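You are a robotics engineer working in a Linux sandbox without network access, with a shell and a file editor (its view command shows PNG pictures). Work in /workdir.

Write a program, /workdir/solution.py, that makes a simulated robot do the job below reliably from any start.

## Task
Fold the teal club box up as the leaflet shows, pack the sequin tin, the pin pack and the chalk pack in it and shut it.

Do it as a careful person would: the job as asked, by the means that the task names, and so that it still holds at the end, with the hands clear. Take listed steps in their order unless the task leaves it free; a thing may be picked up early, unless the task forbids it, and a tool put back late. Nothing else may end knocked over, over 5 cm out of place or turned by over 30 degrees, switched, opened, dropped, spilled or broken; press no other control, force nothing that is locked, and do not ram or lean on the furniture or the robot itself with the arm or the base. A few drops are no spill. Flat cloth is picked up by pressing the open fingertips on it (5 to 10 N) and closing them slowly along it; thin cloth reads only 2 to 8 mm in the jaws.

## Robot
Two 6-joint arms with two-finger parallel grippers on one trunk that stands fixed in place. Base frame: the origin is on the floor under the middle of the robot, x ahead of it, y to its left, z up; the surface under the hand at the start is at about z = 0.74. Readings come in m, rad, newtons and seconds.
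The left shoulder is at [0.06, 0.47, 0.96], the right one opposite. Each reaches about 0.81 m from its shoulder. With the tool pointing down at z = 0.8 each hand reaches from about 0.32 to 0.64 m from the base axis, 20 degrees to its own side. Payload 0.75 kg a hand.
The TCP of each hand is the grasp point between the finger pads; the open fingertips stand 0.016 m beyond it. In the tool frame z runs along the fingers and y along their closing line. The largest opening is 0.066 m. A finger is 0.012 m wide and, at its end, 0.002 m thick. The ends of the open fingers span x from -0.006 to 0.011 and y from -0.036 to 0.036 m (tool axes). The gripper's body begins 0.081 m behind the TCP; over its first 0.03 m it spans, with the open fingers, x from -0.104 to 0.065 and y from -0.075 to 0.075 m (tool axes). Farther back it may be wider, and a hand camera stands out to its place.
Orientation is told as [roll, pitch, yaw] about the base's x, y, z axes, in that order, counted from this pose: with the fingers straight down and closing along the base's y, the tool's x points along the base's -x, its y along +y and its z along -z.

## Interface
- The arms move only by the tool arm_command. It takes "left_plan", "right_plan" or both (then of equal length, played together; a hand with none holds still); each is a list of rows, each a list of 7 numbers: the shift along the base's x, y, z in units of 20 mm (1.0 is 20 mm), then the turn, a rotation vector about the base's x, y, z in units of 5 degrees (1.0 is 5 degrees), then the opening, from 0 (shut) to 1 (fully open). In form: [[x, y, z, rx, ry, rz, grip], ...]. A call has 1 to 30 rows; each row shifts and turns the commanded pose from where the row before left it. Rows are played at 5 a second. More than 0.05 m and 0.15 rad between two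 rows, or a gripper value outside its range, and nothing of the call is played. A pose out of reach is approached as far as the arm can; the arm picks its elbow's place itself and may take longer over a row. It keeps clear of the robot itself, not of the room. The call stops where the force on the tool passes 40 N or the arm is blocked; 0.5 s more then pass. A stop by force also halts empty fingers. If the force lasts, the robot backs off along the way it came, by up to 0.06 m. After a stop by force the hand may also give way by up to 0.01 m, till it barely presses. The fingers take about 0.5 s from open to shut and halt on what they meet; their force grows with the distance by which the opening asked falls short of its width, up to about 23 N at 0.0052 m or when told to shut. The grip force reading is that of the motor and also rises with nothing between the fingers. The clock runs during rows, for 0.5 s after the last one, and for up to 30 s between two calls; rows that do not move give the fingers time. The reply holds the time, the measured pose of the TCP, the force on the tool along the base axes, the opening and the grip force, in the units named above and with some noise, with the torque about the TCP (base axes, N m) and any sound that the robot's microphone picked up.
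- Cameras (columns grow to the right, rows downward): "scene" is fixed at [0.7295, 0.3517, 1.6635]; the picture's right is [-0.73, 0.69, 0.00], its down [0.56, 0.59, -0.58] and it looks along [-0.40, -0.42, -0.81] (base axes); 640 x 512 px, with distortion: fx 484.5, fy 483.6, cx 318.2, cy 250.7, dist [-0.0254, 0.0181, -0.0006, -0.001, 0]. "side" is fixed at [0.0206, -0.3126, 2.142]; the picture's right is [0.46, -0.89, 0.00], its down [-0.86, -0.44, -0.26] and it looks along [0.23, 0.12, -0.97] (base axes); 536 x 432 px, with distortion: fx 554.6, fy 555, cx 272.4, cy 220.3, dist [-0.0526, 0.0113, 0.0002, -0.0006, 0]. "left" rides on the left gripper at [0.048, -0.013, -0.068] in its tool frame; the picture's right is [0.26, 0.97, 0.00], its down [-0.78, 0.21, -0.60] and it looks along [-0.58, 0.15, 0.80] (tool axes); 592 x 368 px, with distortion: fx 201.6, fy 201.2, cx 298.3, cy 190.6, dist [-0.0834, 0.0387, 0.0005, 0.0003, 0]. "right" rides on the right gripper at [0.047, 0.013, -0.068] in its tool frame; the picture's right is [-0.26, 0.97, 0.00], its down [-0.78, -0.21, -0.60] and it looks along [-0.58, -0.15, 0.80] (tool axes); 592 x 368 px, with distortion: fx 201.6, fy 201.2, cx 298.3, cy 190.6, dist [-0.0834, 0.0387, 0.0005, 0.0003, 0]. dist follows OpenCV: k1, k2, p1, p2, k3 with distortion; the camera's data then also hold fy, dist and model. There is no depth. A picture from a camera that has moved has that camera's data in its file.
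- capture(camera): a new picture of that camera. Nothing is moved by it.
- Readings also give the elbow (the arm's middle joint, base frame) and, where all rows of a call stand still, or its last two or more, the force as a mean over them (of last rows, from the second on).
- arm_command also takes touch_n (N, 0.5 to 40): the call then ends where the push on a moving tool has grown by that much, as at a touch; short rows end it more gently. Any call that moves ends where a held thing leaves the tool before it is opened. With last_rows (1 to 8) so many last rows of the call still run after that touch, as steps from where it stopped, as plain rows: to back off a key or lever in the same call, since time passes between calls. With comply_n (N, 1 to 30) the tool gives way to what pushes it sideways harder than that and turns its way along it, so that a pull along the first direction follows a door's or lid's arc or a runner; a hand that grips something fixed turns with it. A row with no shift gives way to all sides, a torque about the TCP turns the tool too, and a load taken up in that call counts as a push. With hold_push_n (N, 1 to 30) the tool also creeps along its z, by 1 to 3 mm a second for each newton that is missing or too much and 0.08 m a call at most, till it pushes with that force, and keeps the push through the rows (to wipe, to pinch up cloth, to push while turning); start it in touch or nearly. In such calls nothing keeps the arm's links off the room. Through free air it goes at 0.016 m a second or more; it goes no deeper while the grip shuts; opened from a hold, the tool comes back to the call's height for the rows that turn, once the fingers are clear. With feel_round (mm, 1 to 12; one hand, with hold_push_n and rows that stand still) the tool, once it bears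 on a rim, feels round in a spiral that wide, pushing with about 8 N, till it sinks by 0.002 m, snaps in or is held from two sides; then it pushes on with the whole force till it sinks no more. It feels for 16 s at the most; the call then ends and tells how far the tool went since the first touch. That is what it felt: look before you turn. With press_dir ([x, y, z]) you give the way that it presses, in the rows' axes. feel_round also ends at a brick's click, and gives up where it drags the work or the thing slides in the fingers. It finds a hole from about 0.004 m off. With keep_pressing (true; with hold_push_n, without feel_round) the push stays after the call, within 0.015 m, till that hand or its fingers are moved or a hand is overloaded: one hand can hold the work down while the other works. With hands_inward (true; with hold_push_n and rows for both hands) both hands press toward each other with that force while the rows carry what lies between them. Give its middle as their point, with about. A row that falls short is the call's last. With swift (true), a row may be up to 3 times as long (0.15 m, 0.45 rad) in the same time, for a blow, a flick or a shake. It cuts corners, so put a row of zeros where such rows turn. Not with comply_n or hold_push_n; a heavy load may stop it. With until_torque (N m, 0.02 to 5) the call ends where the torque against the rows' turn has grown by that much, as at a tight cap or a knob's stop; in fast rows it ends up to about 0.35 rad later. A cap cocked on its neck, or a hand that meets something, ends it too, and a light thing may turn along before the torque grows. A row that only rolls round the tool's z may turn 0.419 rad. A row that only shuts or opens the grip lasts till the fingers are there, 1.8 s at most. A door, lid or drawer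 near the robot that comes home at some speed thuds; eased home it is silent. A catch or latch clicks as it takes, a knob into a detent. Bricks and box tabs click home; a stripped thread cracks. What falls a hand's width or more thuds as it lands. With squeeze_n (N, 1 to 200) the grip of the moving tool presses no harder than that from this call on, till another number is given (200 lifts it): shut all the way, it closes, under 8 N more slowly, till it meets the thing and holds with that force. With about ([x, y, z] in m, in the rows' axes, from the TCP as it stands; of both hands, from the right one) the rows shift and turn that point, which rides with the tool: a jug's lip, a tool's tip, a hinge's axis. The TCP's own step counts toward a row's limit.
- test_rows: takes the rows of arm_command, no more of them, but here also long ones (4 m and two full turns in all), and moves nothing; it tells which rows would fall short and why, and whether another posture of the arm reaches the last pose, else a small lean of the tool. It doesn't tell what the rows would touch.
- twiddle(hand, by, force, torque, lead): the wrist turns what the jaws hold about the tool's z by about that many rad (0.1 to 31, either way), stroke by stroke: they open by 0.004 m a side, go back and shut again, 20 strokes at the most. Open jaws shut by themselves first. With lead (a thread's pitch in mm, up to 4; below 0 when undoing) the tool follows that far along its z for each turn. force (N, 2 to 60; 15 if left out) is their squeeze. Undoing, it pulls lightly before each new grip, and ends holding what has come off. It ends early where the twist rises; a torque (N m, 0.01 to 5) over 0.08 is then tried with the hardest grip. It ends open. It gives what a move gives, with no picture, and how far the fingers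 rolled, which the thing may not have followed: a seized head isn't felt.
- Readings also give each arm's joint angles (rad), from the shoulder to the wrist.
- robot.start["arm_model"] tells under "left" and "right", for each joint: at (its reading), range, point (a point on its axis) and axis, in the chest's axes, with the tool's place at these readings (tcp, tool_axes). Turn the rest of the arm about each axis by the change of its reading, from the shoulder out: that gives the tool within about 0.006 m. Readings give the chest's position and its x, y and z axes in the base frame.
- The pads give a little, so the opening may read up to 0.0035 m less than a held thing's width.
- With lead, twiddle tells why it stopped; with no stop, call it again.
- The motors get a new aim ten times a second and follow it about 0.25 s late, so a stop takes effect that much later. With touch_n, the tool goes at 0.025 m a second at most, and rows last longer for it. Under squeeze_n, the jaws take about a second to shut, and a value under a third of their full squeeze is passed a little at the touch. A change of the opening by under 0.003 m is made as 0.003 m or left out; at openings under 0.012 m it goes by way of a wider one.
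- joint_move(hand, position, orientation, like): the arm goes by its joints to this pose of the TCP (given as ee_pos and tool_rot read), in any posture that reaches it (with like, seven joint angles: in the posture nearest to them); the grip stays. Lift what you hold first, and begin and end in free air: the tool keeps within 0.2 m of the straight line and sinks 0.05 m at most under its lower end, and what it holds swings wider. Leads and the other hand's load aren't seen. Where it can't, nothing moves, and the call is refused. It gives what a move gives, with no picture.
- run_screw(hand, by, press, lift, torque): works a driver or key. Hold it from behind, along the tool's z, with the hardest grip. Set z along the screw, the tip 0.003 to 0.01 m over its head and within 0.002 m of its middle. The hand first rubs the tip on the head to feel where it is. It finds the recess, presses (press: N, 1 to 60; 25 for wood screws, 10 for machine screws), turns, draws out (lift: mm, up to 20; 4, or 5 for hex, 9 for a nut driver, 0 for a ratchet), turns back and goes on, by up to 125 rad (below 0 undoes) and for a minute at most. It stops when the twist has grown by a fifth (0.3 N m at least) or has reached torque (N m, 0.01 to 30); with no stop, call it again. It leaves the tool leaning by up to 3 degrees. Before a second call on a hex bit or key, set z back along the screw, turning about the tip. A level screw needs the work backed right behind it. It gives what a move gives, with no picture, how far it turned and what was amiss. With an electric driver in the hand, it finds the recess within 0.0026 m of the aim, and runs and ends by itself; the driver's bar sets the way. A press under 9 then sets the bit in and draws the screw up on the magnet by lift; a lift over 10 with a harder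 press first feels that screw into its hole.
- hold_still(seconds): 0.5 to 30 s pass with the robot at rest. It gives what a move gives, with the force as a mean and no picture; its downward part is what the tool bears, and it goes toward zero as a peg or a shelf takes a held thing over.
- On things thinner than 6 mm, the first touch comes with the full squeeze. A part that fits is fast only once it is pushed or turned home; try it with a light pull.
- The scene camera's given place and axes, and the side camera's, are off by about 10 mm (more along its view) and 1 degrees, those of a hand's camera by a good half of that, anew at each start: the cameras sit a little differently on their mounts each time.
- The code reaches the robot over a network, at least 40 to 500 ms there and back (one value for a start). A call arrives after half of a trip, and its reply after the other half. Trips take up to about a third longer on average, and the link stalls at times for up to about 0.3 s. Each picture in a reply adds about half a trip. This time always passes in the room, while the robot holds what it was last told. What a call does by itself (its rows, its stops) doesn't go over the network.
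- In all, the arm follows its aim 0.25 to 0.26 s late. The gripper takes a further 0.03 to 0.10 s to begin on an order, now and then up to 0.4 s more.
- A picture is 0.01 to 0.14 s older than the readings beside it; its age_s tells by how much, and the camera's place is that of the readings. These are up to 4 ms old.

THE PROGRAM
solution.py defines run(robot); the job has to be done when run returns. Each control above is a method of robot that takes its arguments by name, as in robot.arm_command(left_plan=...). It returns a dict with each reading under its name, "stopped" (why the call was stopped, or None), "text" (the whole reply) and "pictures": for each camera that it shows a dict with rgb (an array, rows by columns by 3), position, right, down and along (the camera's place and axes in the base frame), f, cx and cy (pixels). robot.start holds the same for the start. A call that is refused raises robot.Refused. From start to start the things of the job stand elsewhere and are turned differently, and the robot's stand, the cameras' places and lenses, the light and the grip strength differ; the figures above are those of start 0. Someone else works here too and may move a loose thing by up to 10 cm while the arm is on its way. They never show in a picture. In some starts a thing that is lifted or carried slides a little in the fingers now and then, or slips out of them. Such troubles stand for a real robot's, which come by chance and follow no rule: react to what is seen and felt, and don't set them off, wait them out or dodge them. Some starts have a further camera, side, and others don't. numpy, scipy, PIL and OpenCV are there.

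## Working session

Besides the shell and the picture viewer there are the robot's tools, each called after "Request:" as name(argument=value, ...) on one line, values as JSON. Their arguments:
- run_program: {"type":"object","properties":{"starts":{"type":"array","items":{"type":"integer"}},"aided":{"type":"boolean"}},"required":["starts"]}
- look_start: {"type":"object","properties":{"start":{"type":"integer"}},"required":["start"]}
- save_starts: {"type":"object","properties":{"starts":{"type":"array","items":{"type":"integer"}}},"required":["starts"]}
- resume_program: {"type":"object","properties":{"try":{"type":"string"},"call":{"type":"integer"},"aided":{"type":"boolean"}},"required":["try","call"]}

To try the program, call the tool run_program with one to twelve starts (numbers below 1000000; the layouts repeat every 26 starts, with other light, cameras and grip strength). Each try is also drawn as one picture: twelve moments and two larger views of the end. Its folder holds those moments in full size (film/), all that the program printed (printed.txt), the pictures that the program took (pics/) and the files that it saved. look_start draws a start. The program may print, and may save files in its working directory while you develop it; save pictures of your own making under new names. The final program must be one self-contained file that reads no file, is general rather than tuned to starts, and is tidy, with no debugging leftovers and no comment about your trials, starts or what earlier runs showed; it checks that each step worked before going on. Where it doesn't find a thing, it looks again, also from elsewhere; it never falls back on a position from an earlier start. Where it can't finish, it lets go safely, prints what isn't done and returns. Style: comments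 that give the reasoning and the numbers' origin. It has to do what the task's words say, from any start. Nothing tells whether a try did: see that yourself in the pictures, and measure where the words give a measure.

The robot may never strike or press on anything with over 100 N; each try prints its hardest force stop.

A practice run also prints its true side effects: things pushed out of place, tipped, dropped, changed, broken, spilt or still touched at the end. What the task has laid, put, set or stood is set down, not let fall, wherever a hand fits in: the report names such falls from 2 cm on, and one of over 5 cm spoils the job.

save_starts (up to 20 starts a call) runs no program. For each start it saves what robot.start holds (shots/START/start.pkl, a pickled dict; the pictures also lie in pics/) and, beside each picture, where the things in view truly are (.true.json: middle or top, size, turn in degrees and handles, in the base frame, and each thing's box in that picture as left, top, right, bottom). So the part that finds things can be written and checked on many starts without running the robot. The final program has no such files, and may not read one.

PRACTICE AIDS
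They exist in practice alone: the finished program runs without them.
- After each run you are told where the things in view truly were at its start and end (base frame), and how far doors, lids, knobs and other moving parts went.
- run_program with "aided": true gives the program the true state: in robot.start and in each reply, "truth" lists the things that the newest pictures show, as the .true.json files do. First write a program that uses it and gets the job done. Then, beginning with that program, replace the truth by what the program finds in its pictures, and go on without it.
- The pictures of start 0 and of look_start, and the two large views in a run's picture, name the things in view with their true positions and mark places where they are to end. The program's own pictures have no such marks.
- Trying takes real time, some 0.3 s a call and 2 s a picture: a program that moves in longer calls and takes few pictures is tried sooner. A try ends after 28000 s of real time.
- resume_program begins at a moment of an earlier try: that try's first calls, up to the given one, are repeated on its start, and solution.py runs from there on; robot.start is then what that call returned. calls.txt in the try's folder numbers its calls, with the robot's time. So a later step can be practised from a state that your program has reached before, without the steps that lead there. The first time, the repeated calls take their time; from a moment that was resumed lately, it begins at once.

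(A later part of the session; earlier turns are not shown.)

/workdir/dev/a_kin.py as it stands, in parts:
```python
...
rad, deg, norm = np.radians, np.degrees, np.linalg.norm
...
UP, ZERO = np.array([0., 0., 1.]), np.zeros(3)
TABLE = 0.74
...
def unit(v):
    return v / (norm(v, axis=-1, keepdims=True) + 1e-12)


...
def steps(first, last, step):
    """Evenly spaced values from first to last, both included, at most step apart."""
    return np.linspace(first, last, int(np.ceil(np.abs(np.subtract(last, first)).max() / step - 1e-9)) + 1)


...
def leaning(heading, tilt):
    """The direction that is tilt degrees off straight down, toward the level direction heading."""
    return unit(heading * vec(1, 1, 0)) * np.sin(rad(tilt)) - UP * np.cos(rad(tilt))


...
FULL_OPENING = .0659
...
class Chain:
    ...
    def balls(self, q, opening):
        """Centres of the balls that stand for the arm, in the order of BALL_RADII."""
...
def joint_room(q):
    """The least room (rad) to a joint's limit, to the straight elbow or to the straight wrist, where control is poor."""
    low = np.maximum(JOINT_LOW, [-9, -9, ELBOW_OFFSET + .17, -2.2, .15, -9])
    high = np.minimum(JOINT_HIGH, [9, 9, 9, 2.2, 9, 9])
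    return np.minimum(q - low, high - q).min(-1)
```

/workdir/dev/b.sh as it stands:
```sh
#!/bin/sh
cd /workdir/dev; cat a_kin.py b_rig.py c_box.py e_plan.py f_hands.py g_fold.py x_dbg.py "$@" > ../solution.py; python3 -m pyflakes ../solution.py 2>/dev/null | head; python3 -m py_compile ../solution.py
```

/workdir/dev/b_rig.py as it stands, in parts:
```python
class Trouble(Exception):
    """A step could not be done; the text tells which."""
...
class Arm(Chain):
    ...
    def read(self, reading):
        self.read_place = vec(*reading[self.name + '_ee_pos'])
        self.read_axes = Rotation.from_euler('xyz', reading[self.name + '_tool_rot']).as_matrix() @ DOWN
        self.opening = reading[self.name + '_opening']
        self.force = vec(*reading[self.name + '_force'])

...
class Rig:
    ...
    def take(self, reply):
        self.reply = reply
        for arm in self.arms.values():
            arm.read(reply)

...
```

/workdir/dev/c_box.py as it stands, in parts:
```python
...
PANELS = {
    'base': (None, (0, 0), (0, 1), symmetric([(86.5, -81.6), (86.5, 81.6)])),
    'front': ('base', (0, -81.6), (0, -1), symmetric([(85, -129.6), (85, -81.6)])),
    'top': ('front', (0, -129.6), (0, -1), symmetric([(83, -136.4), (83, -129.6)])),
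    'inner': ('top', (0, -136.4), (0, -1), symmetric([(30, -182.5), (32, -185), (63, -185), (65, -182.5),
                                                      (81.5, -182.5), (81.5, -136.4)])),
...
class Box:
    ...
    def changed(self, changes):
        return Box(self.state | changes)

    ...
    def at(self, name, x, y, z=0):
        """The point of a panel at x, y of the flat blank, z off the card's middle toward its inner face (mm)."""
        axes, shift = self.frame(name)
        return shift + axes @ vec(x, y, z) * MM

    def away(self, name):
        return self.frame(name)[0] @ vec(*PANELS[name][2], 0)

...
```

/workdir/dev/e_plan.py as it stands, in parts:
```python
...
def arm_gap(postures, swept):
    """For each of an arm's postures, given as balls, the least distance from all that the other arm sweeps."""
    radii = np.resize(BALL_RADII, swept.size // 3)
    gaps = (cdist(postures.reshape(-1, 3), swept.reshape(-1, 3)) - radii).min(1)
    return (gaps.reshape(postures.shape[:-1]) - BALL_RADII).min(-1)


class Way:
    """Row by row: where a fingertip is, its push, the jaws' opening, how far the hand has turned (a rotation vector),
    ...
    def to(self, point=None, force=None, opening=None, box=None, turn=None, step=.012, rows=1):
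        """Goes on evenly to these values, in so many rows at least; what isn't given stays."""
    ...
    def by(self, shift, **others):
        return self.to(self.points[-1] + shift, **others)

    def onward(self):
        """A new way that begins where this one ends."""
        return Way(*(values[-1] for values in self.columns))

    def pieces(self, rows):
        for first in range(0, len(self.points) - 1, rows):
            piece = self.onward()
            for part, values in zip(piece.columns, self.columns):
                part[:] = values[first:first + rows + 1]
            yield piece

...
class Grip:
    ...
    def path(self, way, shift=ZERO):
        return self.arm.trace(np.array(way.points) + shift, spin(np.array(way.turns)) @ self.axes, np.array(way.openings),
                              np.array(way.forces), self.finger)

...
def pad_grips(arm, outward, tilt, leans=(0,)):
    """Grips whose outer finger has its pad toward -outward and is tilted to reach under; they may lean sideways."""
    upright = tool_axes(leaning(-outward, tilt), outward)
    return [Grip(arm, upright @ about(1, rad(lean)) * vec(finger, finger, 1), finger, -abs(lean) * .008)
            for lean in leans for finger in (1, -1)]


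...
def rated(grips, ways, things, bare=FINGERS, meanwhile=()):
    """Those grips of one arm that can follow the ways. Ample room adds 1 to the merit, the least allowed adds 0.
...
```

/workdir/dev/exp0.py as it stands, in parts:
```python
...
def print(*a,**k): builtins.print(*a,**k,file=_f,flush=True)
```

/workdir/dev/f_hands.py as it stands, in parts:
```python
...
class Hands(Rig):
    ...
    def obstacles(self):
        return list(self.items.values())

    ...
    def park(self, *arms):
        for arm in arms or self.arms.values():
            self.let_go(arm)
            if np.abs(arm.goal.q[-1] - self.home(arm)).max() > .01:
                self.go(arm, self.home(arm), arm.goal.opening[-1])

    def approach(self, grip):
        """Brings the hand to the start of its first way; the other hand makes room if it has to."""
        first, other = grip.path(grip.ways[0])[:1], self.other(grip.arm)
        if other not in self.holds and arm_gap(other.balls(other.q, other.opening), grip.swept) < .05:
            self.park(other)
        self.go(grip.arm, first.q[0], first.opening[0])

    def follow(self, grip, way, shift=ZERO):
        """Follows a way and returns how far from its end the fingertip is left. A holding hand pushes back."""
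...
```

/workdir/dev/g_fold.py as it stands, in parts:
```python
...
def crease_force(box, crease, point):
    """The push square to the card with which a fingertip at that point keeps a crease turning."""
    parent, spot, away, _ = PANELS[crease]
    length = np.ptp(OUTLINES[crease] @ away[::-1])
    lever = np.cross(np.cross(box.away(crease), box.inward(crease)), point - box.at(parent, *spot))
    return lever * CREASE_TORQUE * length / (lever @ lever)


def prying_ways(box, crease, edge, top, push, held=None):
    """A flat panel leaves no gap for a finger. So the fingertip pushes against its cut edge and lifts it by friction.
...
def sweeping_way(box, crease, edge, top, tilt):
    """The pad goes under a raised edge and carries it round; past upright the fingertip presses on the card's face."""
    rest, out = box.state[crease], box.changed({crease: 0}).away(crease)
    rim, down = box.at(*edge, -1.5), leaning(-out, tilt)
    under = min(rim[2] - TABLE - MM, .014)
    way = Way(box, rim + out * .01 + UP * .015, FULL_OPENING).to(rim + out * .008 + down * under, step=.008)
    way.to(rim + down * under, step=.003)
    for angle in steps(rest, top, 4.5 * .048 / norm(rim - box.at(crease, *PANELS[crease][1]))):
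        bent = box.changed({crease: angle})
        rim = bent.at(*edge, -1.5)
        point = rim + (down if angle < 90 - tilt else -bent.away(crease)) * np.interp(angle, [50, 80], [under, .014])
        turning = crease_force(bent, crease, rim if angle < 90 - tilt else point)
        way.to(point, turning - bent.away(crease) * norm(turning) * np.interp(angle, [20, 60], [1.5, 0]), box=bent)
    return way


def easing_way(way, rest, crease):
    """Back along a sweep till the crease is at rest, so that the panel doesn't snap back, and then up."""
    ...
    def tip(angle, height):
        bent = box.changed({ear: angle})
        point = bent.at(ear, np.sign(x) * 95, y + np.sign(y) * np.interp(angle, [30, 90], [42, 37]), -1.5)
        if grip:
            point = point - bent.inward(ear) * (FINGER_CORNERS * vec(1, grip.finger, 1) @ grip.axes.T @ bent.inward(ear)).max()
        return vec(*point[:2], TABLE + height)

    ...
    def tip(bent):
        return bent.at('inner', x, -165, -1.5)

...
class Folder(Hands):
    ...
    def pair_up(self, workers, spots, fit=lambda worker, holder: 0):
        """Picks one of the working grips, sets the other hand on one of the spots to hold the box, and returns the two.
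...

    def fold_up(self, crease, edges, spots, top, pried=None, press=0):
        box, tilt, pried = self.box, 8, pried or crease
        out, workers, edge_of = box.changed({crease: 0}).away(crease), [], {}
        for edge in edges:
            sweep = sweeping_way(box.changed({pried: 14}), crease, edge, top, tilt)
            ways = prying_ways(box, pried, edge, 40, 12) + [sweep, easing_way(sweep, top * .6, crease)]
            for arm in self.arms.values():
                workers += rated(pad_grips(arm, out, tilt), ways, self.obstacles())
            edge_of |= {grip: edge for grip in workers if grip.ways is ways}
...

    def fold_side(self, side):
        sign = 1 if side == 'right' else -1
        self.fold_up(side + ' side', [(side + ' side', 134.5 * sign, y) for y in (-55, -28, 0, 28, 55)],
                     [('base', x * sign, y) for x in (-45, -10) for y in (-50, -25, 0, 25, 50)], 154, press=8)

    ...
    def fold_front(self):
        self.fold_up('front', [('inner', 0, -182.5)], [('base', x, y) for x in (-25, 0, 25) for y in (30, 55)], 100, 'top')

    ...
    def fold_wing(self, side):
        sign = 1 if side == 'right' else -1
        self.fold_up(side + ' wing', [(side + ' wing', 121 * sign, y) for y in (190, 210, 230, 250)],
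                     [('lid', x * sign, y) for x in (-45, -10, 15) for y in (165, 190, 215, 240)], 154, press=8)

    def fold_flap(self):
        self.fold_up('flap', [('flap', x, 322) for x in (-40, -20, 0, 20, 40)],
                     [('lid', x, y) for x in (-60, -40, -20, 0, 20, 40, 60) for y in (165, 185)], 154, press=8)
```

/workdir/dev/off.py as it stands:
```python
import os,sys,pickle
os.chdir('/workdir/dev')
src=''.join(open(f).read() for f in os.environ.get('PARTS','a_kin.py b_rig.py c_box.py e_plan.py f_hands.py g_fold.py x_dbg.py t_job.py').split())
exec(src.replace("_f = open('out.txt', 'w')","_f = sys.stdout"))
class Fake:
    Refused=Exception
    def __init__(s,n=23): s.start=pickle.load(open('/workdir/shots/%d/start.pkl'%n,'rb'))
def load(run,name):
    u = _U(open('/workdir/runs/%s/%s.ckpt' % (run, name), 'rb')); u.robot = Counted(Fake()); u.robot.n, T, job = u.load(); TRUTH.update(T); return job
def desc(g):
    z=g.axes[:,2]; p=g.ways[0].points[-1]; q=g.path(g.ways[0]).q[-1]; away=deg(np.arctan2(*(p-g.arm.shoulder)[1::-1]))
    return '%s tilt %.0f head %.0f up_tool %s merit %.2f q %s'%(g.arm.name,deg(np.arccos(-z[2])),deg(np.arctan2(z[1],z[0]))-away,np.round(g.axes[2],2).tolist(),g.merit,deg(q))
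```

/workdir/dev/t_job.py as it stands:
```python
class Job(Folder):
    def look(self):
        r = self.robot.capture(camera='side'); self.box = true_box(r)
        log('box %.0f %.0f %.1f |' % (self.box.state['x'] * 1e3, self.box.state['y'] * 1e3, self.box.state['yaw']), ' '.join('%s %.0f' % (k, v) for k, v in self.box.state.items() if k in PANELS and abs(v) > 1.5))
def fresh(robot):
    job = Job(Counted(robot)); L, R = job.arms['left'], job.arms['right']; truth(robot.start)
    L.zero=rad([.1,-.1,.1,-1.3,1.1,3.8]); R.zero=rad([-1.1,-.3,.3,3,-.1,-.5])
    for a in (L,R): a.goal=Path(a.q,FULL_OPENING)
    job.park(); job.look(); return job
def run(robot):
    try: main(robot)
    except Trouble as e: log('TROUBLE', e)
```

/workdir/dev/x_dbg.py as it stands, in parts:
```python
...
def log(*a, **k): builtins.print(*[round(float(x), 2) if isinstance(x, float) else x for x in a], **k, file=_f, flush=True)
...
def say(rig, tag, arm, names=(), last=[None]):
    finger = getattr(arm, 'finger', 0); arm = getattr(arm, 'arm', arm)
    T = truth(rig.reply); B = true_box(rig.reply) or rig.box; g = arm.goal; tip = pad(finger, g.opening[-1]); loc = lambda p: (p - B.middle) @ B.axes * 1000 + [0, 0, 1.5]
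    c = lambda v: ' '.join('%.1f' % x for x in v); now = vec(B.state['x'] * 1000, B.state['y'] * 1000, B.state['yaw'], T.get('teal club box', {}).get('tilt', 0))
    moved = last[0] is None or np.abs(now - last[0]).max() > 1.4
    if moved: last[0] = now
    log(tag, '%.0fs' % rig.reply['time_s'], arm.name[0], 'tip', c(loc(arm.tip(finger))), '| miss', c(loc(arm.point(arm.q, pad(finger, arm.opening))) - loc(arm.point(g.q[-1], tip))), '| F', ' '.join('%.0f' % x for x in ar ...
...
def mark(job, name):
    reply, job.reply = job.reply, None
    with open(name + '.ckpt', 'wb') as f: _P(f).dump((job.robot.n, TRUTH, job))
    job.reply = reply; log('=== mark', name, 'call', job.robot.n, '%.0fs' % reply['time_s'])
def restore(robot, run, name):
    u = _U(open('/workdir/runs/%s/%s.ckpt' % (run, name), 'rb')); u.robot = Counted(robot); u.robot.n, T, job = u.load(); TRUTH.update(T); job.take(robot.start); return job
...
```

```bash
cd /workdir; cat $(ls -d runs/*/ | tail -1)out.txt
```

```text
shift 436s r tip 88.0 -36.7 23.5 | miss 1.3 -1.7 -1.4 | F 0 0 1 | 89.6 89.8 | box 414.4 -99.2 3.9 0.0
shift 438s r tip 87.1 -38.3 25.9 | miss 1.0 0.4 0.9 | F 3 1 -2 | 89.6 89.8 | box 418.0 -131.8 6.3 1.0
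shift 441s r tip 86.1 -39.1 96.0 | miss -0.0 -0.1 1.0 | F -1 -1 -2 | 89.6 89.8
box 418 -132 6.7 | front 90 top 82 inner 98 right side 90 right front ear 90 right back ear 77 left side 90 left front ear 90 left back ear 80
=== mark p3 call 134 441s
pair 10 1222 0.78 left 1.0 0.66 35.62
hold 466s r tip -60.4 163.2 1.0 | miss -0.5 -1.9 -2.1 | F -3 -4 24 | 
touch 474s l tip -2.1 324.3 0.4 | miss -2.5 2.3 0.4 | F 3 14 4 | 0.0
lift 478s l tip -3.2 315.7 25.9 | miss -1.7 -0.7 -0.2 | F 4 12 4 | 39.0
dwell 493s l tip -4.1 260.1 10.8 | miss -2.2 -3.4 -3.6 | F 3 2 4 | 163.3
box 417 -133 6.0 | front 90 top 82 inner 98 flap 96 right side 90 right front ear 90 right back ear 77 left side 90 left front ear 90 left back ear 80
=== mark flap call 148 496s
pair 5 1000 1.12 left 0.54 0.66 55.63
touch 506s l tip 120.5 229.4 0.8 | miss -0.4 -0.3 0.6 | F 11 5 4 | 0.1
lift 511s l tip 63.0 190.4 22.4 | miss -50.3 -36.4 -3.6 | F 1 -2 1 | 10.6
touch 519s l tip 118.5 224.6 0.8 | miss -3.4 -2.2 0.6 | F 9 6 2 | 10.7
lift 524s l tip 85.0 210.6 20.4 | miss -24.6 -17.0 -5.7 | F 6 2 0 | 79.8
touch 532s l tip 100.4 211.9 0.7 | miss -21.4 -14.7 0.6 | F 3 4 3 | 48.4
TROUBLE slipped
```

```bash
cd /workdir/dev; python3 - <<'EOF'
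s=open('g_fold.py').read()
i=s.index("    def fold_up("); j=s.index("    def fold_side(")
s=s[:i]+'''    def fold_up(self, crease, edges, spots, top, least, pried=None, press=0):
        """Strokes a panel up to the top angle, again if need be, till it stays at the least angle."""
        for _ in range(5):
            if self.box.state[crease] >= least:
                return
            self.stroke(crease, edges, spots, top, pried or crease, press)
            self.look()
        raise Trouble(f'the {crease} does not stay up')

    def stroke(self, crease, edges, spots, top, pried, press):
        box, tilt = self.box, 8
        out, workers, edge_of = box.changed({crease: 0}).away(crease), [], {}
        flat = box.at(*edges[0], -1.5)[2] < TABLE + .005
        for edge in edges:
            sweep = sweeping_way(box.changed({pried: 14}) if flat else box, crease, edge, top, tilt)
            ways = prying_ways(box, pried, edge, 40, 12) * int(flat) + [sweep, easing_way(sweep, top * .6, crease)]
            for arm in self.arms.values():
                workers += rated(pad_grips(arm, out, tilt), ways, self.obstacles())
            edge_of |= {grip: edge for grip in workers if grip.ways is ways}

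        def fit(worker, holder):
            # A push that is out of line with the hold needs friction that is then missing for the lift.
            line = worker.ways[0].points[0] - holder.ways[0].points[-1]
            return -(np.cross(line, out)[2] / (line @ out) / .3) ** 2
        worker, holder = self.pair_up(workers, spots, fit)
        sweep, ease = worker.ways[-2:]
        names, shift = [crease] + ['top', 'inner'] * (crease == 'front'), ZERO
        self.approach(worker)
        if flat:
            down, touch, lift, off = prying_ways(box, pried, edge_of[worker], 40, 12, holder.ways[0].points[-1])
            self.follow(worker, down)
            miss = self.follow(worker, touch)
            say(self, 'touch', worker, names)
            shift = out * (miss @ out) + UP * miss[2]
            if norm(shift) < .015:
                miss = self.follow(worker, lift, shift)
                say(self, 'lift', worker, names)
            if miss @ out < -.012:
                return self.follow(worker, Way(box, worker.tip(), FULL_OPENING).by(UP * .06))
            self.follow(worker, off, shift)
        self.follow(worker, sweep.to(force=sweep.forces[-1] + unit(sweep.forces[-1]) * press, rows=3), shift)
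        self.take(self.robot.hold_still(seconds=4))
        say(self, 'dwell', worker, names)
        self.follow(worker, ease, shift)

'''+s[j:]
s=s.replace("for y in (-50, -25, 0, 25, 50)], 154, press=8)","for y in (-50, -25, 0, 25, 50)], 154, 83, press=8)")
s=s.replace("for y in (30, 55)], 100, 'top')","for y in (30, 55)], 100, 35, 'top')")
s=s.replace("for y in (165, 190, 215, 240)], 154, press=8)","for y in (165, 190, 215, 240)], 154, 85, press=8)")
s=s.replace("for y in (165, 185)], 154, press=8)","for y in (165, 185)], 154, 80, press=8)")
open('g_fold.py','w').write(s)
EOF
cat > t6.py <<'EOF'
def main(robot):
    job = restore(robot,'045_start23','flap'); L, R = job.arms['left'], job.arms['right']; box=job.box
    job.fold_wing('right'); mark(job,'wing')
    job.fold_wing('left'); mark(job,'wings')
EOF
./b.sh t_job.py t6.py
```

```text
(no output)
```

Request:
resume_program(try="045_start23", call=148, aided=true)

```text
start 23: the program ran to its end; ended at 673 s after 40 calls; force stops 0; side effects: club box lid is still touched; picture: runs/046_start23/film.png
truly, at the start (base frame, m): teal club box middle [0.392, -0.147, 0.741], turned -6.0 degrees; sequin tin middle [0.557, -0.383, 0.75], turned -59.0 degrees; teal club box inside top [0.392, -0.145, 0.743], turned -6.0 degrees; pin pack middle [0.311, -0.419, 0.75], turned -86.0 degrees; chalk pack middle [0.303, 0.243, 0.749], turned -34.0 degrees; teal club box left lid wing middle [0.313, 0.071, 0.741], turned to 0.0 degrees (shut 90.0, open 0.0); teal club box left back ear middle [0.293, -0.031, 0.741], turned to 0.0 degrees (shut 90.0, open 0.0); teal club box lid middle [0.413, 0.058, 0.741], turned to 0.0 degrees (shut 90.0, open 0.0); teal club box back wall middle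 [0.403, -0.042, 0.741], turned to -0.0 degrees (shut 90.0, open 0.0); teal club box inner wall middle [0.376, -0.306, 0.741], turned to 0.0 degrees (shut 90.0, open 0.0); teal club box left side middle [0.282, -0.136, 0.741], turned to 0.0 degrees (shut 90.0, open 0.0); teal club box lid flap middle [0.423, 0.154, 0.741], turned to 0.0 degrees (shut 90.0, open 0.0); teal club box wall top middle [0.378, -0.28, 0.741], turned to -0.0 degrees (shut 90.0, open 0.0); teal club box front wall middle [0.381, -0.252, 0.741], turned to -0.0 degrees (shut 90.0, open 0.0); teal club box right front ear middle [0.491, -0.265, 0.741], turned to -0.0 degrees (shut 90.0, open 0.0); teal club box right lid wing middle [0.513, 0.051, 0.741], turned to 0.0 degrees (shut 90.0, open 0.0)
truly, at the end (base frame, m): teal club box middle [0.419, -0.132, 0.742], turned 6.0 degrees; sequin tin middle [0.557, -0.383, 0.75], turned -59.0 degrees; teal club box inside top [0.419, -0.13, 0.743], turned 6.0 degrees; pin pack middle [0.311, -0.419, 0.75], turned -86.0 degrees; chalk pack middle [0.284, 0.246, 0.749], turned -40.0 degrees; teal club box lid middle [0.397, 0.073, 0.741], turned to 0.0 degrees (shut 90.0, open 0.0); teal club box right lid wing middle [0.474, 0.085, 0.76], turned to 101.6 degrees (shut 90.0, open 0.0); teal club box left lid wing middle [0.318, 0.068, 0.76], turned to 101.4 degrees (shut 90.0, open 0.0); teal club box back wall middle [0.408, -0.026, 0.741], turned to -0.0 degrees (shut 90.0, open 0.0); teal club box lid flap middle [0.388, 0.147, 0.761], turned to 95.5 degrees (shut 90.0, open 0.0); teal club box right back ear middle [0.47, -0.041, 0.766], turned to 77.3 degrees (shut 90.0, open 0.0); teal club box left back ear middle [0.351, -0.056, 0.766],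 turned to 80.4 degrees (shut 90.0, open 0.0); teal club box right side middle [0.506, -0.122, 0.766], turned to 89.6 degrees (shut 90.0, open 0.0); teal club box left side middle [0.333, -0.141, 0.766], turned to 89.8 degrees (shut 90.0, open 0.0); teal club box inner wall middle [0.428, -0.206, 0.767], turned to 97.5 degrees (shut 90.0, open 0.0); teal club box wall top middle [0.428, -0.21, 0.79], turned to 81.5 degrees (shut 90.0, open 0.0)
truly, parts that move: teal club box left lid wing turns from 90 (shut) to 0 (open) degrees: 0 at the start, 0 to 171.3 on the way, 101.4 at the end; teal club box left back ear turns from 90 (shut) to 0 (open) degrees: 0 at the start, 0 to 80.5 on the way, 80.4 at the end; teal club box lid turns from 90 (shut) to 0 (open) degrees: 0 at the start, 0 to 0.1 on the way, 0 at the end; teal club box back wall turns from 90 (shut) to 0 (open) degrees: -0 at the start, -1.2 to -0 on the way, -0 at the end; teal club box inner wall turns from 90 (shut) to 0 (open) degrees: 0 at the start, 0 to 97.5 on the way, 97.5 at the end; teal club box left side turns from 90 (shut) to 0 (open) degrees: 0 at the start, 0 to 89.8 on the way, 89.8 at the end; teal club box lid flap turns from 90 (shut) to 0 (open) degrees: 0 at the start, 0 to 163.3 on the way, 95.5 at the end; teal club box wall top turns from 90 (shut) to 0 (open) degrees: -0 at the start, -0 to 81.5 on the way, 81.5 at the end
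```

```bash
cd /workdir; cat $(ls -d runs/*/ | tail -1)out.txt
```

```text
pair 5 1000 0.68 left 0.14 0.66 45.43
touch 507s l tip 120.4 209.6 0.9 | miss -0.6 -0.4 0.7 | F 13 -0 6 | 0.0 | box 416.6 -133.0 6.0 0.0
lift 511s l tip 111.6 209.7 26.6 | miss -1.2 1.0 0.4 | F 9 5 2 | 39.5
dwell 551s l tip 48.0 205.5 7.9 | miss -12.9 -2.0 -6.6 | F 6 -1 8 | 172.0 | box 418.2 -131.3 6.8 0.0
box 418 -131 6.8 | front 90 top 82 inner 98 flap 96 right side 90 right front ear 90 right back ear 77 right wing 102 left side 90 left front ear 90 left back ear 80
=== mark wing call 162 559s
pair 10 1838 -0.91 left 0.61 0.49 26.01
hold 586s r tip 40.2 191.4 1.4 | miss -4.0 1.5 -1.8 | F -2 -1 21 | 
touch 596s l tip -122.3 251.6 0.4 | miss -0.5 2.3 -0.1 | F -12 6 1 | 0.1
lift 600s l tip -87.2 254.0 29.0 | miss 27.9 4.6 3.8 | F 0 1 -0 | 6.0
box 419 -131 6.6 | front 90 top 82 inner 98 flap 96 right side 90 right front ear 90 right back ear 77 right wing 102 left side 90 left front ear 90 left back ear 80 left wing 6
pair 10 1836 -0.4 left 0.66 0.49 25.94
touch 614s l tip -122.4 255.3 0.6 | miss -1.5 5.3 -3.4 | F -14 7 1 | 5.5
lift 618s l tip -116.1 256.0 18.1 | miss -2.6 4.4 -3.8 | F -14 7 2 | 31.9 | box 420.0 -131.7 7.0 0.0
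dwell 664s l tip -55.0 256.1 7.9 | miss 8.1 6.0 -2.5 | F -3 -2 3 | 171.3
box 419 -132 6.3 | front 90 top 82 inner 98 flap 96 right side 90 right front ear 90 right back ear 77 right wing 102 left side 90 left front ear 90 left back ear 80 left wing 101
=== mark wings call 188 672s
```

```bash
cd /workdir/dev; python3 - <<'EOF'
s=open('g_fold.py').read()
s=s.replace('''    for angle in steps(rest, top, 4.5 * .048 / norm(rim - box.at(crease, *PANELS[crease][1]))):''','''    for angle in steps(rest, top, 4.5):''')
open('g_fold.py','w').write(s)
EOF
cat > t6.py <<'EOF'
def main(robot):
    job = restore(robot,'046_start23','wings'); L, R = job.arms['left'], job.arms['right']; box=job.box
    N=['back','lid','flap','right wing','left wing','right back ear','left back ear']
    out=box.axes[:,1]; edge=('lid',0,284)
    foot=box.at(*edge,-1.5)
    down=Way(box, foot+out*.01+UP*.06, FULL_OPENING).by(-UP*.057)
    touch=down.onward().to(foot+UP*.002,-out*5,step=.003).to(rows=3)
    lift=touch.onward()
    for a in steps(0,30,2):
        b=box.changed({'back':a}); p=b.at(*edge,-1.5)+UP*.002; lift.to(p,crease_force(b,'back',p)*1.3-b.away('back')*5,box=b)
    off=lift.onward().by(out*.012,force=ZERO,rows=3)
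    ws=rated(pad_grips(L,out,8),[down,touch,lift,off],[])
    w,h=job.pair_up(ws,[('base',x,y) for x in (-25,0,25) for y in (0,30)])
    job.approach(w)
    for way in w.ways: job.follow(w,way); say(job,'pry',w,N)
    job.look(); mark(job,'pried'); box=job.box
    sweep=sweeping_way(box,'back',edge,94,8); ease=easing_way(sweep,55,'back')
    for p in sweep.pieces(6): job.follow(w,p); say(job,'sweep %.0f'%p.boxes[-1].state['back'],w,N)
    job.take(job.robot.hold_still(seconds=4)); say(job,'dwell',w,N)
    job.follow(w,ease); job.park(); job.look(); mark(job,'back')
EOF
./b.sh t_job.py t6.py
```

```text
(no output)
```

Request:
resume_program(try="046_start23", call=188, aided=true)

```text
start 23: the program ran to its end; ended at 730 s after 24 calls; force stops 0; side effects: none; picture: runs/047_start23/film.png
truly, at the start (base frame, m): teal club box middle [0.392, -0.147, 0.741], turned -6.0 degrees; sequin tin middle [0.557, -0.383, 0.75], turned -59.0 degrees; teal club box inside top [0.392, -0.145, 0.743], turned -6.0 degrees; pin pack middle [0.311, -0.419, 0.75], turned -86.0 degrees; chalk pack middle [0.303, 0.243, 0.749], turned -34.0 degrees; teal club box left lid wing middle [0.313, 0.071, 0.741], turned to 0.0 degrees (shut 90.0, open 0.0); teal club box left back ear middle [0.293, -0.031, 0.741], turned to 0.0 degrees (shut 90.0, open 0.0); teal club box lid middle [0.413, 0.058, 0.741], turned to 0.0 degrees (shut 90.0, open 0.0); teal club box back wall middle [0.403, -0.042, 0.741], turned to -0.0 degrees (shut 90.0, open 0.0); teal club box inner wall middle [0.376, -0.306, 0.741], turned to 0.0 degrees (shut 90.0, open 0.0); teal club box left side middle [0.282, -0.136, 0.741], turned to 0.0 degrees (shut 90.0, open 0.0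); teal club box lid flap middle [0.423, 0.154, 0.741], turned to 0.0 degrees (shut 90.0, open 0.0); teal club box wall top middle [0.378, -0.28, 0.741], turned to -0.0 degrees (shut 90.0, open 0.0); teal club box front wall middle [0.381, -0.252, 0.741], turned to -0.0 degrees (shut 90.0, open 0.0); teal club box right front ear middle [0.491, -0.265, 0.741], turned to -0.0 degrees (shut 90.0, open 0.0); teal club box right lid wing middle [0.513, 0.051, 0.741], turned to 0.0 degrees (shut 90.0, open 0.0)
truly, at the end (base frame, m): teal club box middle [0.42, -0.131, 0.742], turned 6.0 degrees; sequin tin middle [0.557, -0.383, 0.75], turned -59.0 degrees; teal club box inside top [0.42, -0.129, 0.743], turned 6.0 degrees; pin pack middle [0.311, -0.419, 0.75], turned -86.0 degrees; chalk pack middle [0.284, 0.246, 0.749], turned -40.0 degrees; white lead middle [0.38, 0.503, 0.743]; teal club box wall top middle [0.428, -0.209, 0.79], turned to 81.5 degrees (shut 90.0, open 0.0); teal club box front wall middle [0.429, -0.212, 0.766], turned to 89.5 degrees (shut 90.0, open 0.0); teal club box inner wall middle [0.428, -0.205, 0.767], turned to 97.5 degrees (shut 90.0, open 0.0); white plug middle [0.359, 0.599, 0.746], turned 0.0 degrees; white plug middle [0.401, 0.599, 0.746], turned 0.0 degrees; teal club box lid flap middle [0.389, 0.147, 0.765], turned to 95.3 degrees (shut 90.0, open 0.0); teal club box left side middle [0.334, -0.141, 0.766], turned to 89.7 degrees (shut 90.0, open 0.0); teal club box right side middle [0.506, -0.122, 0.766], turned to 89.3 degrees (shut 90.0, open 0.0); teal club box left lid wing middle [0.319, 0.068, 0.761], turned to 101.3 degrees (shut 90.0, open 0.0); teal club box lid middle [0.397, 0.074, 0.743], turned to 1.3 degrees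 (shut 90.0, open 0.0)
truly, parts that move: teal club box left lid wing turns from 90 (shut) to 0 (open) degrees: 0 at the start, 0 to 171.3 on the way, 101.3 at the end; teal club box left back ear turns from 90 (shut) to 0 (open) degrees: 0 at the start, 0 to 80.5 on the way, 80.4 at the end; teal club box lid turns from 90 (shut) to 0 (open) degrees: 0 at the start, 0 to 14.8 on the way, 1.3 at the end; teal club box back wall turns from 90 (shut) to 0 (open) degrees: -0 at the start, -0.1 to -0 on the way, -0 at the end; teal club box inner wall turns from 90 (shut) to 0 (open) degrees: 0 at the start, 0 to 97.5 on the way, 97.5 at the end; teal club box left side turns from 90 (shut) to 0 (open) degrees: 0 at the start, 0 to 89.8 on the way, 89.7 at the end; teal club box lid flap turns from 90 (shut) to 0 (open) degrees: 0 at the start, 0 to 95.5 on the way, 95.3 at the end; teal club box wall top turns from 90 (shut) to 0 (open) degrees: -0 at the start, -0 to 81.5 on the way, 81.5 at the end
```

```bash
cd /workdir; cat $(ls -d runs/*/ | tail -1)out.txt
```

```text
pair 2 539 2.0 left 1.0 1.0 135.23
hold 681s r tip -26.4 -1.3 1.7 | miss -0.3 -1.1 -1.3 | F -0 1 20 |  | box 420.0 -131.2 6.3 0.0
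pry 687s l tip -0.6 294.5 4.0 | miss 0.4 0.6 1.0 | F 0 -1 0 | 0.0 -0.0 95.4 101.6 101.4 77.3 80.4
pry 689s l tip -2.6 286.0 3.6 | miss -1.6 2.2 1.6 | F -0 6 0 | 0.0 0.0 95.4 101.6 101.4 77.3 80.4
pry 693s l tip -8.3 250.7 104.5 | miss -7.4 -6.7 1.1 | F 0 -0 -2 | -0.0 1.1 95.5 101.6 101.4 77.3 80.4
pry 694s l tip -1.0 268.9 105.9 | miss -0.1 -0.6 2.6 | F 2 -3 -1 | -0.0 1.1 95.5 101.6 101.4 77.3 80.4
box 420 -131 6.3 | front 90 top 82 inner 98 flap 96 right side 90 right front ear 90 right back ear 77 right wing 102 left side 90 left front ear 90 left back ear 80 left wing 101
=== mark pried call 197 694s
sweep -0 697s l tip 0.2 289.3 0.4 | miss 0.3 5.6 -0.6 | F -2 4 3 | -0.0 1.1 95.5 101.6 101.4 77.3 80.4
sweep 13 699s l tip -1.4 280.6 41.7 | miss -1.3 1.1 1.5 | F -0 1 -2 | -0.0 7.7 95.5 101.6 101.4 77.3 80.4
sweep 27 701s l tip -1.1 265.8 85.9 | miss -1.1 1.2 0.8 | F -1 1 -2 | -0.0 14.8 95.5 101.6 101.4 77.3 80.4
sweep 40 703s l tip -2.0 240.0 125.8 | miss -2.0 0.3 0.5 | F -2 3 0 | -0.0 1.3 95.3 101.6 101.4 77.5 80.4
sweep 54 705s l tip -1.2 206.1 158.0 | miss -1.2 0.0 0.0 | F -3 3 -1 | -0.0 1.3 95.3 101.5 101.4 77.5 80.4
sweep 67 707s l tip -1.2 165.1 177.1 | miss -1.2 0.2 -0.3 | F -3 4 -1 | -0.0 1.3 95.3 101.5 101.4 77.5 80.4
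sweep 81 709s l tip -10.7 136.8 171.7 | miss -1.3 0.9 -9.1 | F -0 1 0 | -0.0 1.3 95.3 101.5 101.3 77.5 80.4
sweep 94 711s l tip -27.3 124.3 172.1 | miss -1.3 0.1 -0.9 | F -1 2 0 | -0.0 1.3 95.3 101.5 101.3 77.5 80.4
sweep 94 712s l tip -29.1 122.7 171.1 | miss -0.7 0.4 -0.0 | F 0 2 0 | -0.0 1.3 95.3 101.5 101.3 77.5 80.4
dwell 716s l tip -29.4 122.3 170.9 | miss -0.9 -0.0 -0.2 | F -1 2 0 | -0.0 1.3 95.3 101.5 101.3 77.5 80.4
box 420 -131 6.3 | front 90 top 82 inner 98 flap 95 right side 89 right front ear 90 right back ear 78 right wing 102 left side 90 left front ear 90 left back ear 80 left wing 101
=== mark back call 212 730s
```

```bash
cd /workdir/dev; cat >> g_fold.py <<'EOF'


def lid_way(boxes, crease, tilts, reach=.03):
    """The pad goes so far under the lid's raised end and carries it through these states, the hand tilting over with it."""
    out = boxes[0].axes[:, 1]

    def place(box, tilt):
        rim, down = box.at('lid', 0, 284, -1.5), leaning(-out, tilt)
        steep = box.state['back'] + box.state['lid'] > 90 - tilt
        return rim + (-box.away('lid') if steep else down) * min(reach, rim[2] - TABLE - .004), rim, steep

    def turn(tilt):
        return -boxes[0].axes[:, 0] * rad(tilt - 8)
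    first = place(boxes[0], tilts[0])[0]
    way = Way(boxes[0], first + out * .03 + UP * .03, FULL_OPENING, turn=turn(tilts[0])).by(-UP * .03).to(first, step=.006)
    for box, tilt in zip(boxes, tilts):
        point, rim, steep = place(box, tilt)
        way.to(point, crease_force(box, crease, point if steep else rim), box=box, turn=turn(tilt))
    return way
EOF
cat > t6.py <<'EOF'
def main(robot):
    job = restore(robot,'046_start23','wings'); L, R = job.arms['left'], job.arms['right']; box=job.box
    N=['back','lid','flap','right wing','left wing','right back ear','left back ear']
    out=box.axes[:,1]; edge=('lid',0,284)
    foot=box.at(*edge,-1.5)
    down=Way(box, foot+out*.01+UP*.06, FULL_OPENING).by(-UP*.057)
    touch=down.onward().to(foot,-out*6,step=.003).to(rows=3)
    lift=touch.onward()
    for a in steps(0,40,2.5):
        b=box.changed({'lid':a}); p=b.at(*edge,-1.5); lift.to(p,crease_force(b,'lid',p)-b.away('lid')*6,box=b)
    off=lift.onward().to(rows=2).by(out*.012,force=ZERO,rows=3)
    ws=rated(pad_grips(L,out,8),[down,touch,lift,off],[])
    w,h=job.pair_up(ws,[('base',x,y) for x in (-25,) for y in (-40,)])
    job.approach(w)
    for way in w.ways: job.follow(w,way); say(job,'pry',w,N)
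    job.look(); mark(job,'pried'); box=job.box
    A=steps(box.state['lid'],130,4)
    sweep=lid_way([box.changed({'lid':a}) for a in A],'lid',np.interp(A,[20,90],[30,40])); ease=easing_way(sweep,80,'lid')
    ws=rated(pad_grips(L,out,8),[sweep,ease],[]); log([g.merit for g in ws], [arm_gap(R.balls(R.q,0),g.swept) for g in ws])
    w=max(ws,key=lambda g:g.merit); job.approach(w)
    for p in sweep.pieces(6): job.follow(w,p); say(job,'sweep %.0f'%p.boxes[-1].state['lid'],w,N)
    job.take(job.robot.hold_still(seconds=4)); say(job,'dwell',w,N)
    job.follow(w,ease); job.look(); job.park(); mark(job,'lid')
EOF
./b.sh t_job.py t6.py
cat > o1.py <<'EOF'
exec(open('/workdir/dev/off.py').read())
job=load('046_start23','wings'); L=job.arms['left']; box=job.box.changed({'lid':17})
for y in (-.13,-.09,-.05):
  box=box.changed({'y':y})
  for t in ((30,40),(30,50),(40,50),(20,30)):
    A=steps(17,130,4); sweep=lid_way([box.changed({'lid':a}) for a in A],'lid',np.interp(A,[20,90],t))
    gs=pad_grips(L,box.axes[:,1],8); rated(gs,[sweep],[]); print(y,t,[round(g.merit,2) for g in gs],[round(joint_room(g.path(sweep).q).min(),2) for g in gs])
EOF
python3 o1.py
```

```text
-0.13 (30, 40) [np.float64(1.0), np.float64(-0.29)] [np.float64(0.36), np.float64(-0.08)]
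-0.13 (30, 50) [np.float64(1.0), np.float64(-0.29)] [np.float64(0.36), np.float64(-0.08)]
-0.13 (40, 50) [np.float64(1.0), np.float64(-0.3)] [np.float64(0.37), np.float64(-0.08)]
-0.13 (20, 30) [np.float64(0.85), np.float64(0.92)] [np.float64(0.21), np.float64(0.23)]
-0.09 (30, 40) [np.float64(1.0), np.float64(-0.24)] [np.float64(0.36), np.float64(-0.09)]
-0.09 (30, 50) [np.float64(1.0), np.float64(-0.35)] [np.float64(0.36), np.float64(-0.09)]
-0.09 (40, 50) [np.float64(1.0), np.float64(-0.32)] [np.float64(0.4), np.float64(-0.08)]
-0.09 (20, 30) [np.float64(0.92), np.float64(0.81)] [np.float64(0.39), np.float64(0.2)]
-0.05 (30, 40) [np.float64(1.0), np.float64(-0.3)] [np.float64(0.38), np.float64(-0.07)]
-0.05 (30, 50) [np.float64(1.0), np.float64(-0.19)] [np.float64(0.38), np.float64(-0.05)]
-0.05 (40, 50) [np.float64(1.0), np.float64(-0.19)] [np.float64(0.41), np.float64(-0.05)]
-0.05 (20, 30) [np.float64(0.92), np.float64(0.24)] [np.float64(0.39), np.float64(0.06)]
```

Request:
resume_program(try="046_start23", call=188, aided=true)

```text
start 23: the program ran to its end; ended at 738 s after 24 calls; force stops 0; side effects: none; picture: runs/048_start23/film.png
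truly, at the start (base frame, m): teal club box middle [0.392, -0.147, 0.741], turned -6.0 degrees; sequin tin middle [0.557, -0.383, 0.75], turned -59.0 degrees; teal club box inside top [0.392, -0.145, 0.743], turned -6.0 degrees; pin pack middle [0.311, -0.419, 0.75], turned -86.0 degrees; chalk pack middle [0.303, 0.243, 0.749], turned -34.0 degrees; teal club box left lid wing middle [0.313, 0.071, 0.741], turned to 0.0 degrees (shut 90.0, open 0.0); teal club box left back ear middle [0.293, -0.031, 0.741], turned to 0.0 degrees (shut 90.0, open 0.0); teal club box lid middle [0.413, 0.058, 0.741], turned to 0.0 degrees (shut 90.0, open 0.0); teal club box back wall middle [0.403, -0.042, 0.741], turned to -0.0 degrees (shut 90.0, open 0.0); teal club box inner wall middle [0.376, -0.306, 0.741], turned to 0.0 degrees (shut 90.0, open 0.0); teal club box left side middle [0.282, -0.136, 0.741], turned to 0.0 degrees (shut 90.0, open 0.0); teal club box lid flap middle [0.423, 0.154, 0.741], turned to 0.0 degrees (shut 90.0, open 0.0); teal club box wall top middle [0.378, -0.28, 0.741], turned to -0.0 degrees (shut 90.0, open 0.0); teal club box front wall middle [0.381, -0.252, 0.741], turned to -0.0 degrees (shut 90.0, open 0.0); teal club box right front ear middle [0.491, -0.265, 0.741], turned to -0.0 degrees (shut 90.0, open 0.0); teal club box right lid wing middle [0.513, 0.051, 0.741], turned to 0.0 degrees (shut 90.0, open 0.0)
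truly, at the end (base frame, m): teal club box middle [0.435, -0.153, 0.741], turned -9.0 degrees; sequin tin middle [0.557, -0.383, 0.75], turned -59.0 degrees; teal club box inside top [0.435, -0.152, 0.743], turned -9.0 degrees; pin pack middle [0.311, -0.419, 0.75], turned -86.0 degrees; chalk pack middle [0.284, 0.246, 0.749], turned -40.0 degrees; white lead middle [0.38, 0.503, 0.743]; teal club box wall top middle [0.423, -0.231, 0.79], turned to 81.5 degrees (shut 90.0, open 0.0); teal club box front wall middle [0.422, -0.234, 0.766], turned to 89.5 degrees (shut 90.0, open 0.0); teal club box inner wall middle [0.423, -0.227, 0.767], turned to 97.5 degrees (shut 90.0, open 0.0); white plug middle [0.359, 0.599, 0.746], turned 0.0 degrees; white plug middle [0.401, 0.599, 0.746], turned 0.0 degrees; teal club box left side middle [0.349, -0.14, 0.766], turned to 89.7 degrees (shut 90.0, open 0.0); teal club box right side middle [0.52, -0.166, 0.766], turned to 89.6 degrees (shut 90.0, open 0.0); teal club box lid flap middle [0.466, 0.051, 0.875], turned to 95.4 degrees (shut 90.0, open 0.0); teal club box left back ear middle [0.388, -0.063, 0.766], turned to 80.4 degrees (shut 90.0, open 0.0); teal club box left lid wing middle [0.369, 0.025, 0.817], turned to 59.2 degrees (shut 90.0, open 0.0)
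truly, parts that move: teal club box left lid wing turns from 90 (shut) to 0 (open) degrees: 0 at the start, 0 to 101.4 on the way, 59.2 at the end; teal club box left back ear turns from 90 (shut) to 0 (open) degrees: 0 at the start, 0 to 80.4 on the way, 80.4 at the end; teal club box lid turns from 90 (shut) to 0 (open) degrees: 0 at the start, 0 to 94.5 on the way, 49.1 at the end; teal club box back wall turns from 90 (shut) to 0 (open) degrees: -0 at the start, -0 to 13.4 on the way, 2.9 at the end; teal club box inner wall turns from 90 (shut) to 0 (open) degrees: 0 at the start, 0 to 97.5 on the way, 97.5 at the end; teal club box left side turns from 90 (shut) to 0 (open) degrees: 0 at the start, 0 to 89.8 on the way, 89.7 at the end; teal club box lid flap turns from 90 (shut) to 0 (open) degrees: 0 at the start, 0 to 95.5 on the way, 95.4 at the end; teal club box wall top turns from 90 (shut) to 0 (open) degrees: -0 at the start, -0 to 81.5 on the way, 81.5 at the end
```

```bash
cd /workdir; cat $(ls -d runs/*/ | tail -1)out.txt
```

```text
pair 2 32 1.92 left 1.0 0.92 71.55
hold 688s r tip -25.0 -41.8 1.8 | miss 0.0 -1.7 -1.2 | F -0 1 22 |  | box 419.0 -131.4 6.3 0.0
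pry 694s l tip 0.8 296.1 4.0 | miss 0.8 2.3 1.0 | F 1 -1 1 | 0.0 -0.0 95.4 101.6 101.4 77.3 80.4
pry 697s l tip -3.1 285.5 2.3 | miss -2.2 1.4 2.3 | F -2 6 -0 | 0.0 0.0 95.4 101.6 101.4 77.3 80.4
pry 701s l tip -2.5 251.8 98.0 | miss -0.6 2.4 -1.6 | F -2 8 3 | 1.6 37.0 95.4 101.6 101.4 77.3 80.4
pry 702s l tip -0.9 260.7 101.7 | miss 1.2 -0.7 2.2 | F 2 -3 -0 | -0.0 8.4 95.4 101.6 101.4 77.3 80.4
box 420 -132 6.0 | front 90 top 82 inner 98 lid 8 flap 95 right side 90 right front ear 90 right back ear 77 right wing 102 left side 90 left front ear 90 left back ear 80 left wing 101
=== mark pried call 198 702s
[np.float64(1.0)] [np.float64(0.009394525452088475)]
sweep 8 708s l tip -1.4 291.4 5.6 | miss -1.4 3.2 -0.8 | F -1 2 0 | -0.0 8.4 95.4 101.6 101.4 77.3 80.4
sweep 16 710s l tip 1.9 266.9 19.7 | miss 1.9 3.7 2.4 | F -1 1 -1 | 0.0 14.9 95.4 101.6 101.4 77.3 80.4
sweep 40 712s l tip 1.1 234.8 75.8 | miss 1.1 1.9 1.9 | F 0 1 -2 | 8.4 29.1 95.4 101.6 101.4 77.3 80.4
sweep 63 714s l tip 1.4 189.2 111.8 | miss 1.4 2.4 -0.1 | F -2 3 0 | 13.4 47.1 95.4 101.6 101.4 77.3 80.4
sweep 87 715s l tip 1.6 141.1 124.6 | miss 1.6 3.1 -1.0 | F -1 4 1 | 12.1 73.7 95.4 101.6 101.4 77.3 80.4
sweep 110 718s l tip -17.1 103.4 116.1 | miss 4.9 7.2 -2.5 | F -2 7 1 | 12.1 93.1 95.4 101.6 45.3 93.1 80.4 | box 428.4 -141.9 -2.5 0.0
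sweep 130 719s l tip -2.7 97.3 108.7 | miss 27.1 29.8 10.9 | F -12 25 15 | 12.1 94.1 95.4 103.6 33.0 111.2 80.4 | box 434.2 -152.6 -8.4 0.0
dwell 724s l tip -2.9 97.0 108.7 | miss 27.9 29.3 11.0 | F -9 20 14 | 12.1 94.5 95.4 103.9 32.7 111.8 80.4
box 435 -153 -8.8 | front 90 top 82 inner 98 back 3 lid 49 flap 95 right side 90 right front ear 90 right back ear 78 right wing 104 left side 90 left front ear 90 left back ear 80 left wing 59
=== mark lid call 212 738s
```

```bash
cd /workdir/dev
cat > t6.py <<'EOF'
def main(robot):
    job = restore(robot,'048_start23','pried'); L, R = job.arms['left'], job.arms['right']; box=job.box
    N=['back','lid','flap','right wing','left wing','right back ear','left back ear']
    out=box.axes[:,1]
    A=steps(0,92,3)
    sweep=lid_way([box.changed({'back':a,'lid':8+a*.1}) for a in A],'back',np.interp(A,[10,80],[35,50]),.045); ease=easing_way(sweep,55,'back')
    ws=rated(pad_grips(L,out,8),[sweep,ease],[]); log([g.merit for g in ws], [arm_gap(R.balls(R.q,0),g.swept) for g in ws])
    w,h=job.pair_up(ws,[('base',x,y) for x in (-45,-25,0,25) for y in (-40,-20,0)])
    job.approach(w)
    for p in sweep.pieces(5): job.follow(w,p); say(job,'sweep %.0f'%p.boxes[-1].state['back'],w,N)
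    job.take(job.robot.hold_still(seconds=4)); say(job,'dwell',w,N)
    job.follow(w,ease); job.look(); job.park(); mark(job,'lid')
EOF
./b.sh t_job.py t6.py
cat > o1.py <<'EOF'
exec(open('/workdir/dev/off.py').read())
job=load('048_start23','pried'); L=job.arms['left']; box=job.box
for y in (-.13,-.09,-.05):
  box=box.changed({'y':y})
  for t in ((35,40),(35,50),(35,60)):
    A=steps(0,92,3); sweep=lid_way([box.changed({'back':a,'lid':8+a*.1}) for a in A],'back',np.interp(A,[10,80],t),.045)
    gs=pad_grips(L,box.axes[:,1],8); rated(gs,[sweep],[]); print(y,t,np.array([g.merit for g in gs])*10,np.array([joint_room(g.path(sweep).q).min() for g in gs])*10)
EOF
python3 o1.py
```

```text
-0.13 (35, 40) [ 6.8 -3.1] [ 3.5 -0.8]
-0.13 (35, 50) [ 6.8 -2.7] [ 3.5 -0.8]
-0.13 (35, 60) [ 6.8 -3.5] [ 3.5 -0.9]
-0.09 (35, 40) [ 6.8 -1.6] [ 3.7 -0.9]
-0.09 (35, 50) [ 6.8 -2.8] [ 3.7 -0.7]
-0.09 (35, 60) [6.8 0.4] [3.7 0.1]
-0.05 (35, 40) [ 6.8 -2.8] [ 4.  -0.7]
-0.05 (35, 50) [ 6.8 -3. ] [ 4.  -0.8]
-0.05 (35, 60) [6.8 4.8] [4.  1.2]
```

Request:
resume_program(try="048_start23", call=198, aided=true)

```text
start 23: the program ran to its end; ended at 753 s after 19 calls; force stops 0; side effects: none; picture: runs/049_start23/film.png
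truly, at the start (base frame, m): teal club box middle [0.392, -0.147, 0.741], turned -6.0 degrees; sequin tin middle [0.557, -0.383, 0.75], turned -59.0 degrees; teal club box inside top [0.392, -0.145, 0.743], turned -6.0 degrees; pin pack middle [0.311, -0.419, 0.75], turned -86.0 degrees; chalk pack middle [0.303, 0.243, 0.749], turned -34.0 degrees; teal club box left lid wing middle [0.313, 0.071, 0.741], turned to 0.0 degrees (shut 90.0, open 0.0); teal club box left back ear middle [0.293, -0.031, 0.741], turned to 0.0 degrees (shut 90.0, open 0.0); teal club box lid middle [0.413, 0.058, 0.741], turned to 0.0 degrees (shut 90.0, open 0.0); teal club box back wall middle [0.403, -0.042, 0.741], turned to -0.0 degrees (shut 90.0, open 0.0); teal club box inner wall middle [0.376, -0.306, 0.741], turned to 0.0 degrees (shut 90.0, open 0.0); teal club box left side middle [0.282, -0.136, 0.741], turned to 0.0 degrees (shut 90.0, open 0.0); teal club box lid flap middle [0.423, 0.154, 0.741], turned to 0.0 degrees (shut 90.0, open 0.0); teal club box wall top middle [0.378, -0.28, 0.741], turned to -0.0 degrees (shut 90.0, open 0.0); teal club box front wall middle [0.381, -0.252, 0.741], turned to -0.0 degrees (shut 90.0, open 0.0); teal club box right front ear middle [0.491, -0.265, 0.741], turned to -0.0 degrees (shut 90.0, open 0.0); teal club box right lid wing middle [0.513, 0.051, 0.741], turned to 0.0 degrees (shut 90.0, open 0.0)
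truly, at the end (base frame, m): teal club box middle [0.42, -0.132, 0.741], turned 6.0 degrees; sequin tin middle [0.557, -0.383, 0.75], turned -59.0 degrees; teal club box inside top [0.419, -0.13, 0.743], turned 6.0 degrees; pin pack middle [0.311, -0.419, 0.75], turned -86.0 degrees; chalk pack middle [0.284, 0.246, 0.749], turned -40.0 degrees; white lead middle [0.38, 0.503, 0.743]; teal club box wall top middle [0.428, -0.21, 0.79], turned to 81.5 degrees (shut 90.0, open 0.0); teal club box front wall middle [0.428, -0.213, 0.766], turned to 89.5 degrees (shut 90.0, open 0.0); teal club box inner wall middle [0.428, -0.206, 0.767], turned to 97.5 degrees (shut 90.0, open 0.0); white plug middle [0.359, 0.599, 0.746], turned 0.0 degrees; white plug middle [0.401, 0.599, 0.746], turned 0.0 degrees; teal club box left side middle [0.333, -0.141, 0.766], turned to 89.5 degrees (shut 90.0, open 0.0); teal club box lid flap middle [0.4, 0.055, 0.894], turned to 95.4 degrees (shut 90.0, open 0.0); teal club box right side middle [0.506, -0.123, 0.766], turned to 88.7 degrees (shut 90.0, open 0.0); teal club box left back ear middle [0.351, -0.056, 0.766], turned to 80.9 degrees (shut 90.0, open 0.0); teal club box lid middle [0.402, 0.034, 0.82], turned to 44.9 degrees (shut 90.0, open 0.0)
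truly, parts that move: teal club box left lid wing turns from 90 (shut) to 0 (open) degrees: 0 at the start, 0 to 104.2 on the way, 101.3 at the end; teal club box left back ear turns from 90 (shut) to 0 (open) degrees: 0 at the start, 0 to 134.7 on the way, 80.9 at the end; teal club box lid turns from 90 (shut) to 0 (open) degrees: 0 at the start, 0 to 87.8 on the way, 44.9 at the end; teal club box back wall turns from 90 (shut) to 0 (open) degrees: -0 at the start, -0 to 19 on the way, 14.6 at the end; teal club box inner wall turns from 90 (shut) to 0 (open) degrees: 0 at the start, 0 to 97.5 on the way, 97.5 at the end; teal club box left side turns from 90 (shut) to 0 (open) degrees: 0 at the start, 0 to 89.8 on the way, 89.5 at the end; teal club box lid flap turns from 90 (shut) to 0 (open) degrees: 0 at the start, 0 to 95.5 on the way, 95.4 at the end; teal club box wall top turns from 90 (shut) to 0 (open) degrees: -0 at the start, -0 to 81.5 on the way, 81.5 at the end
```

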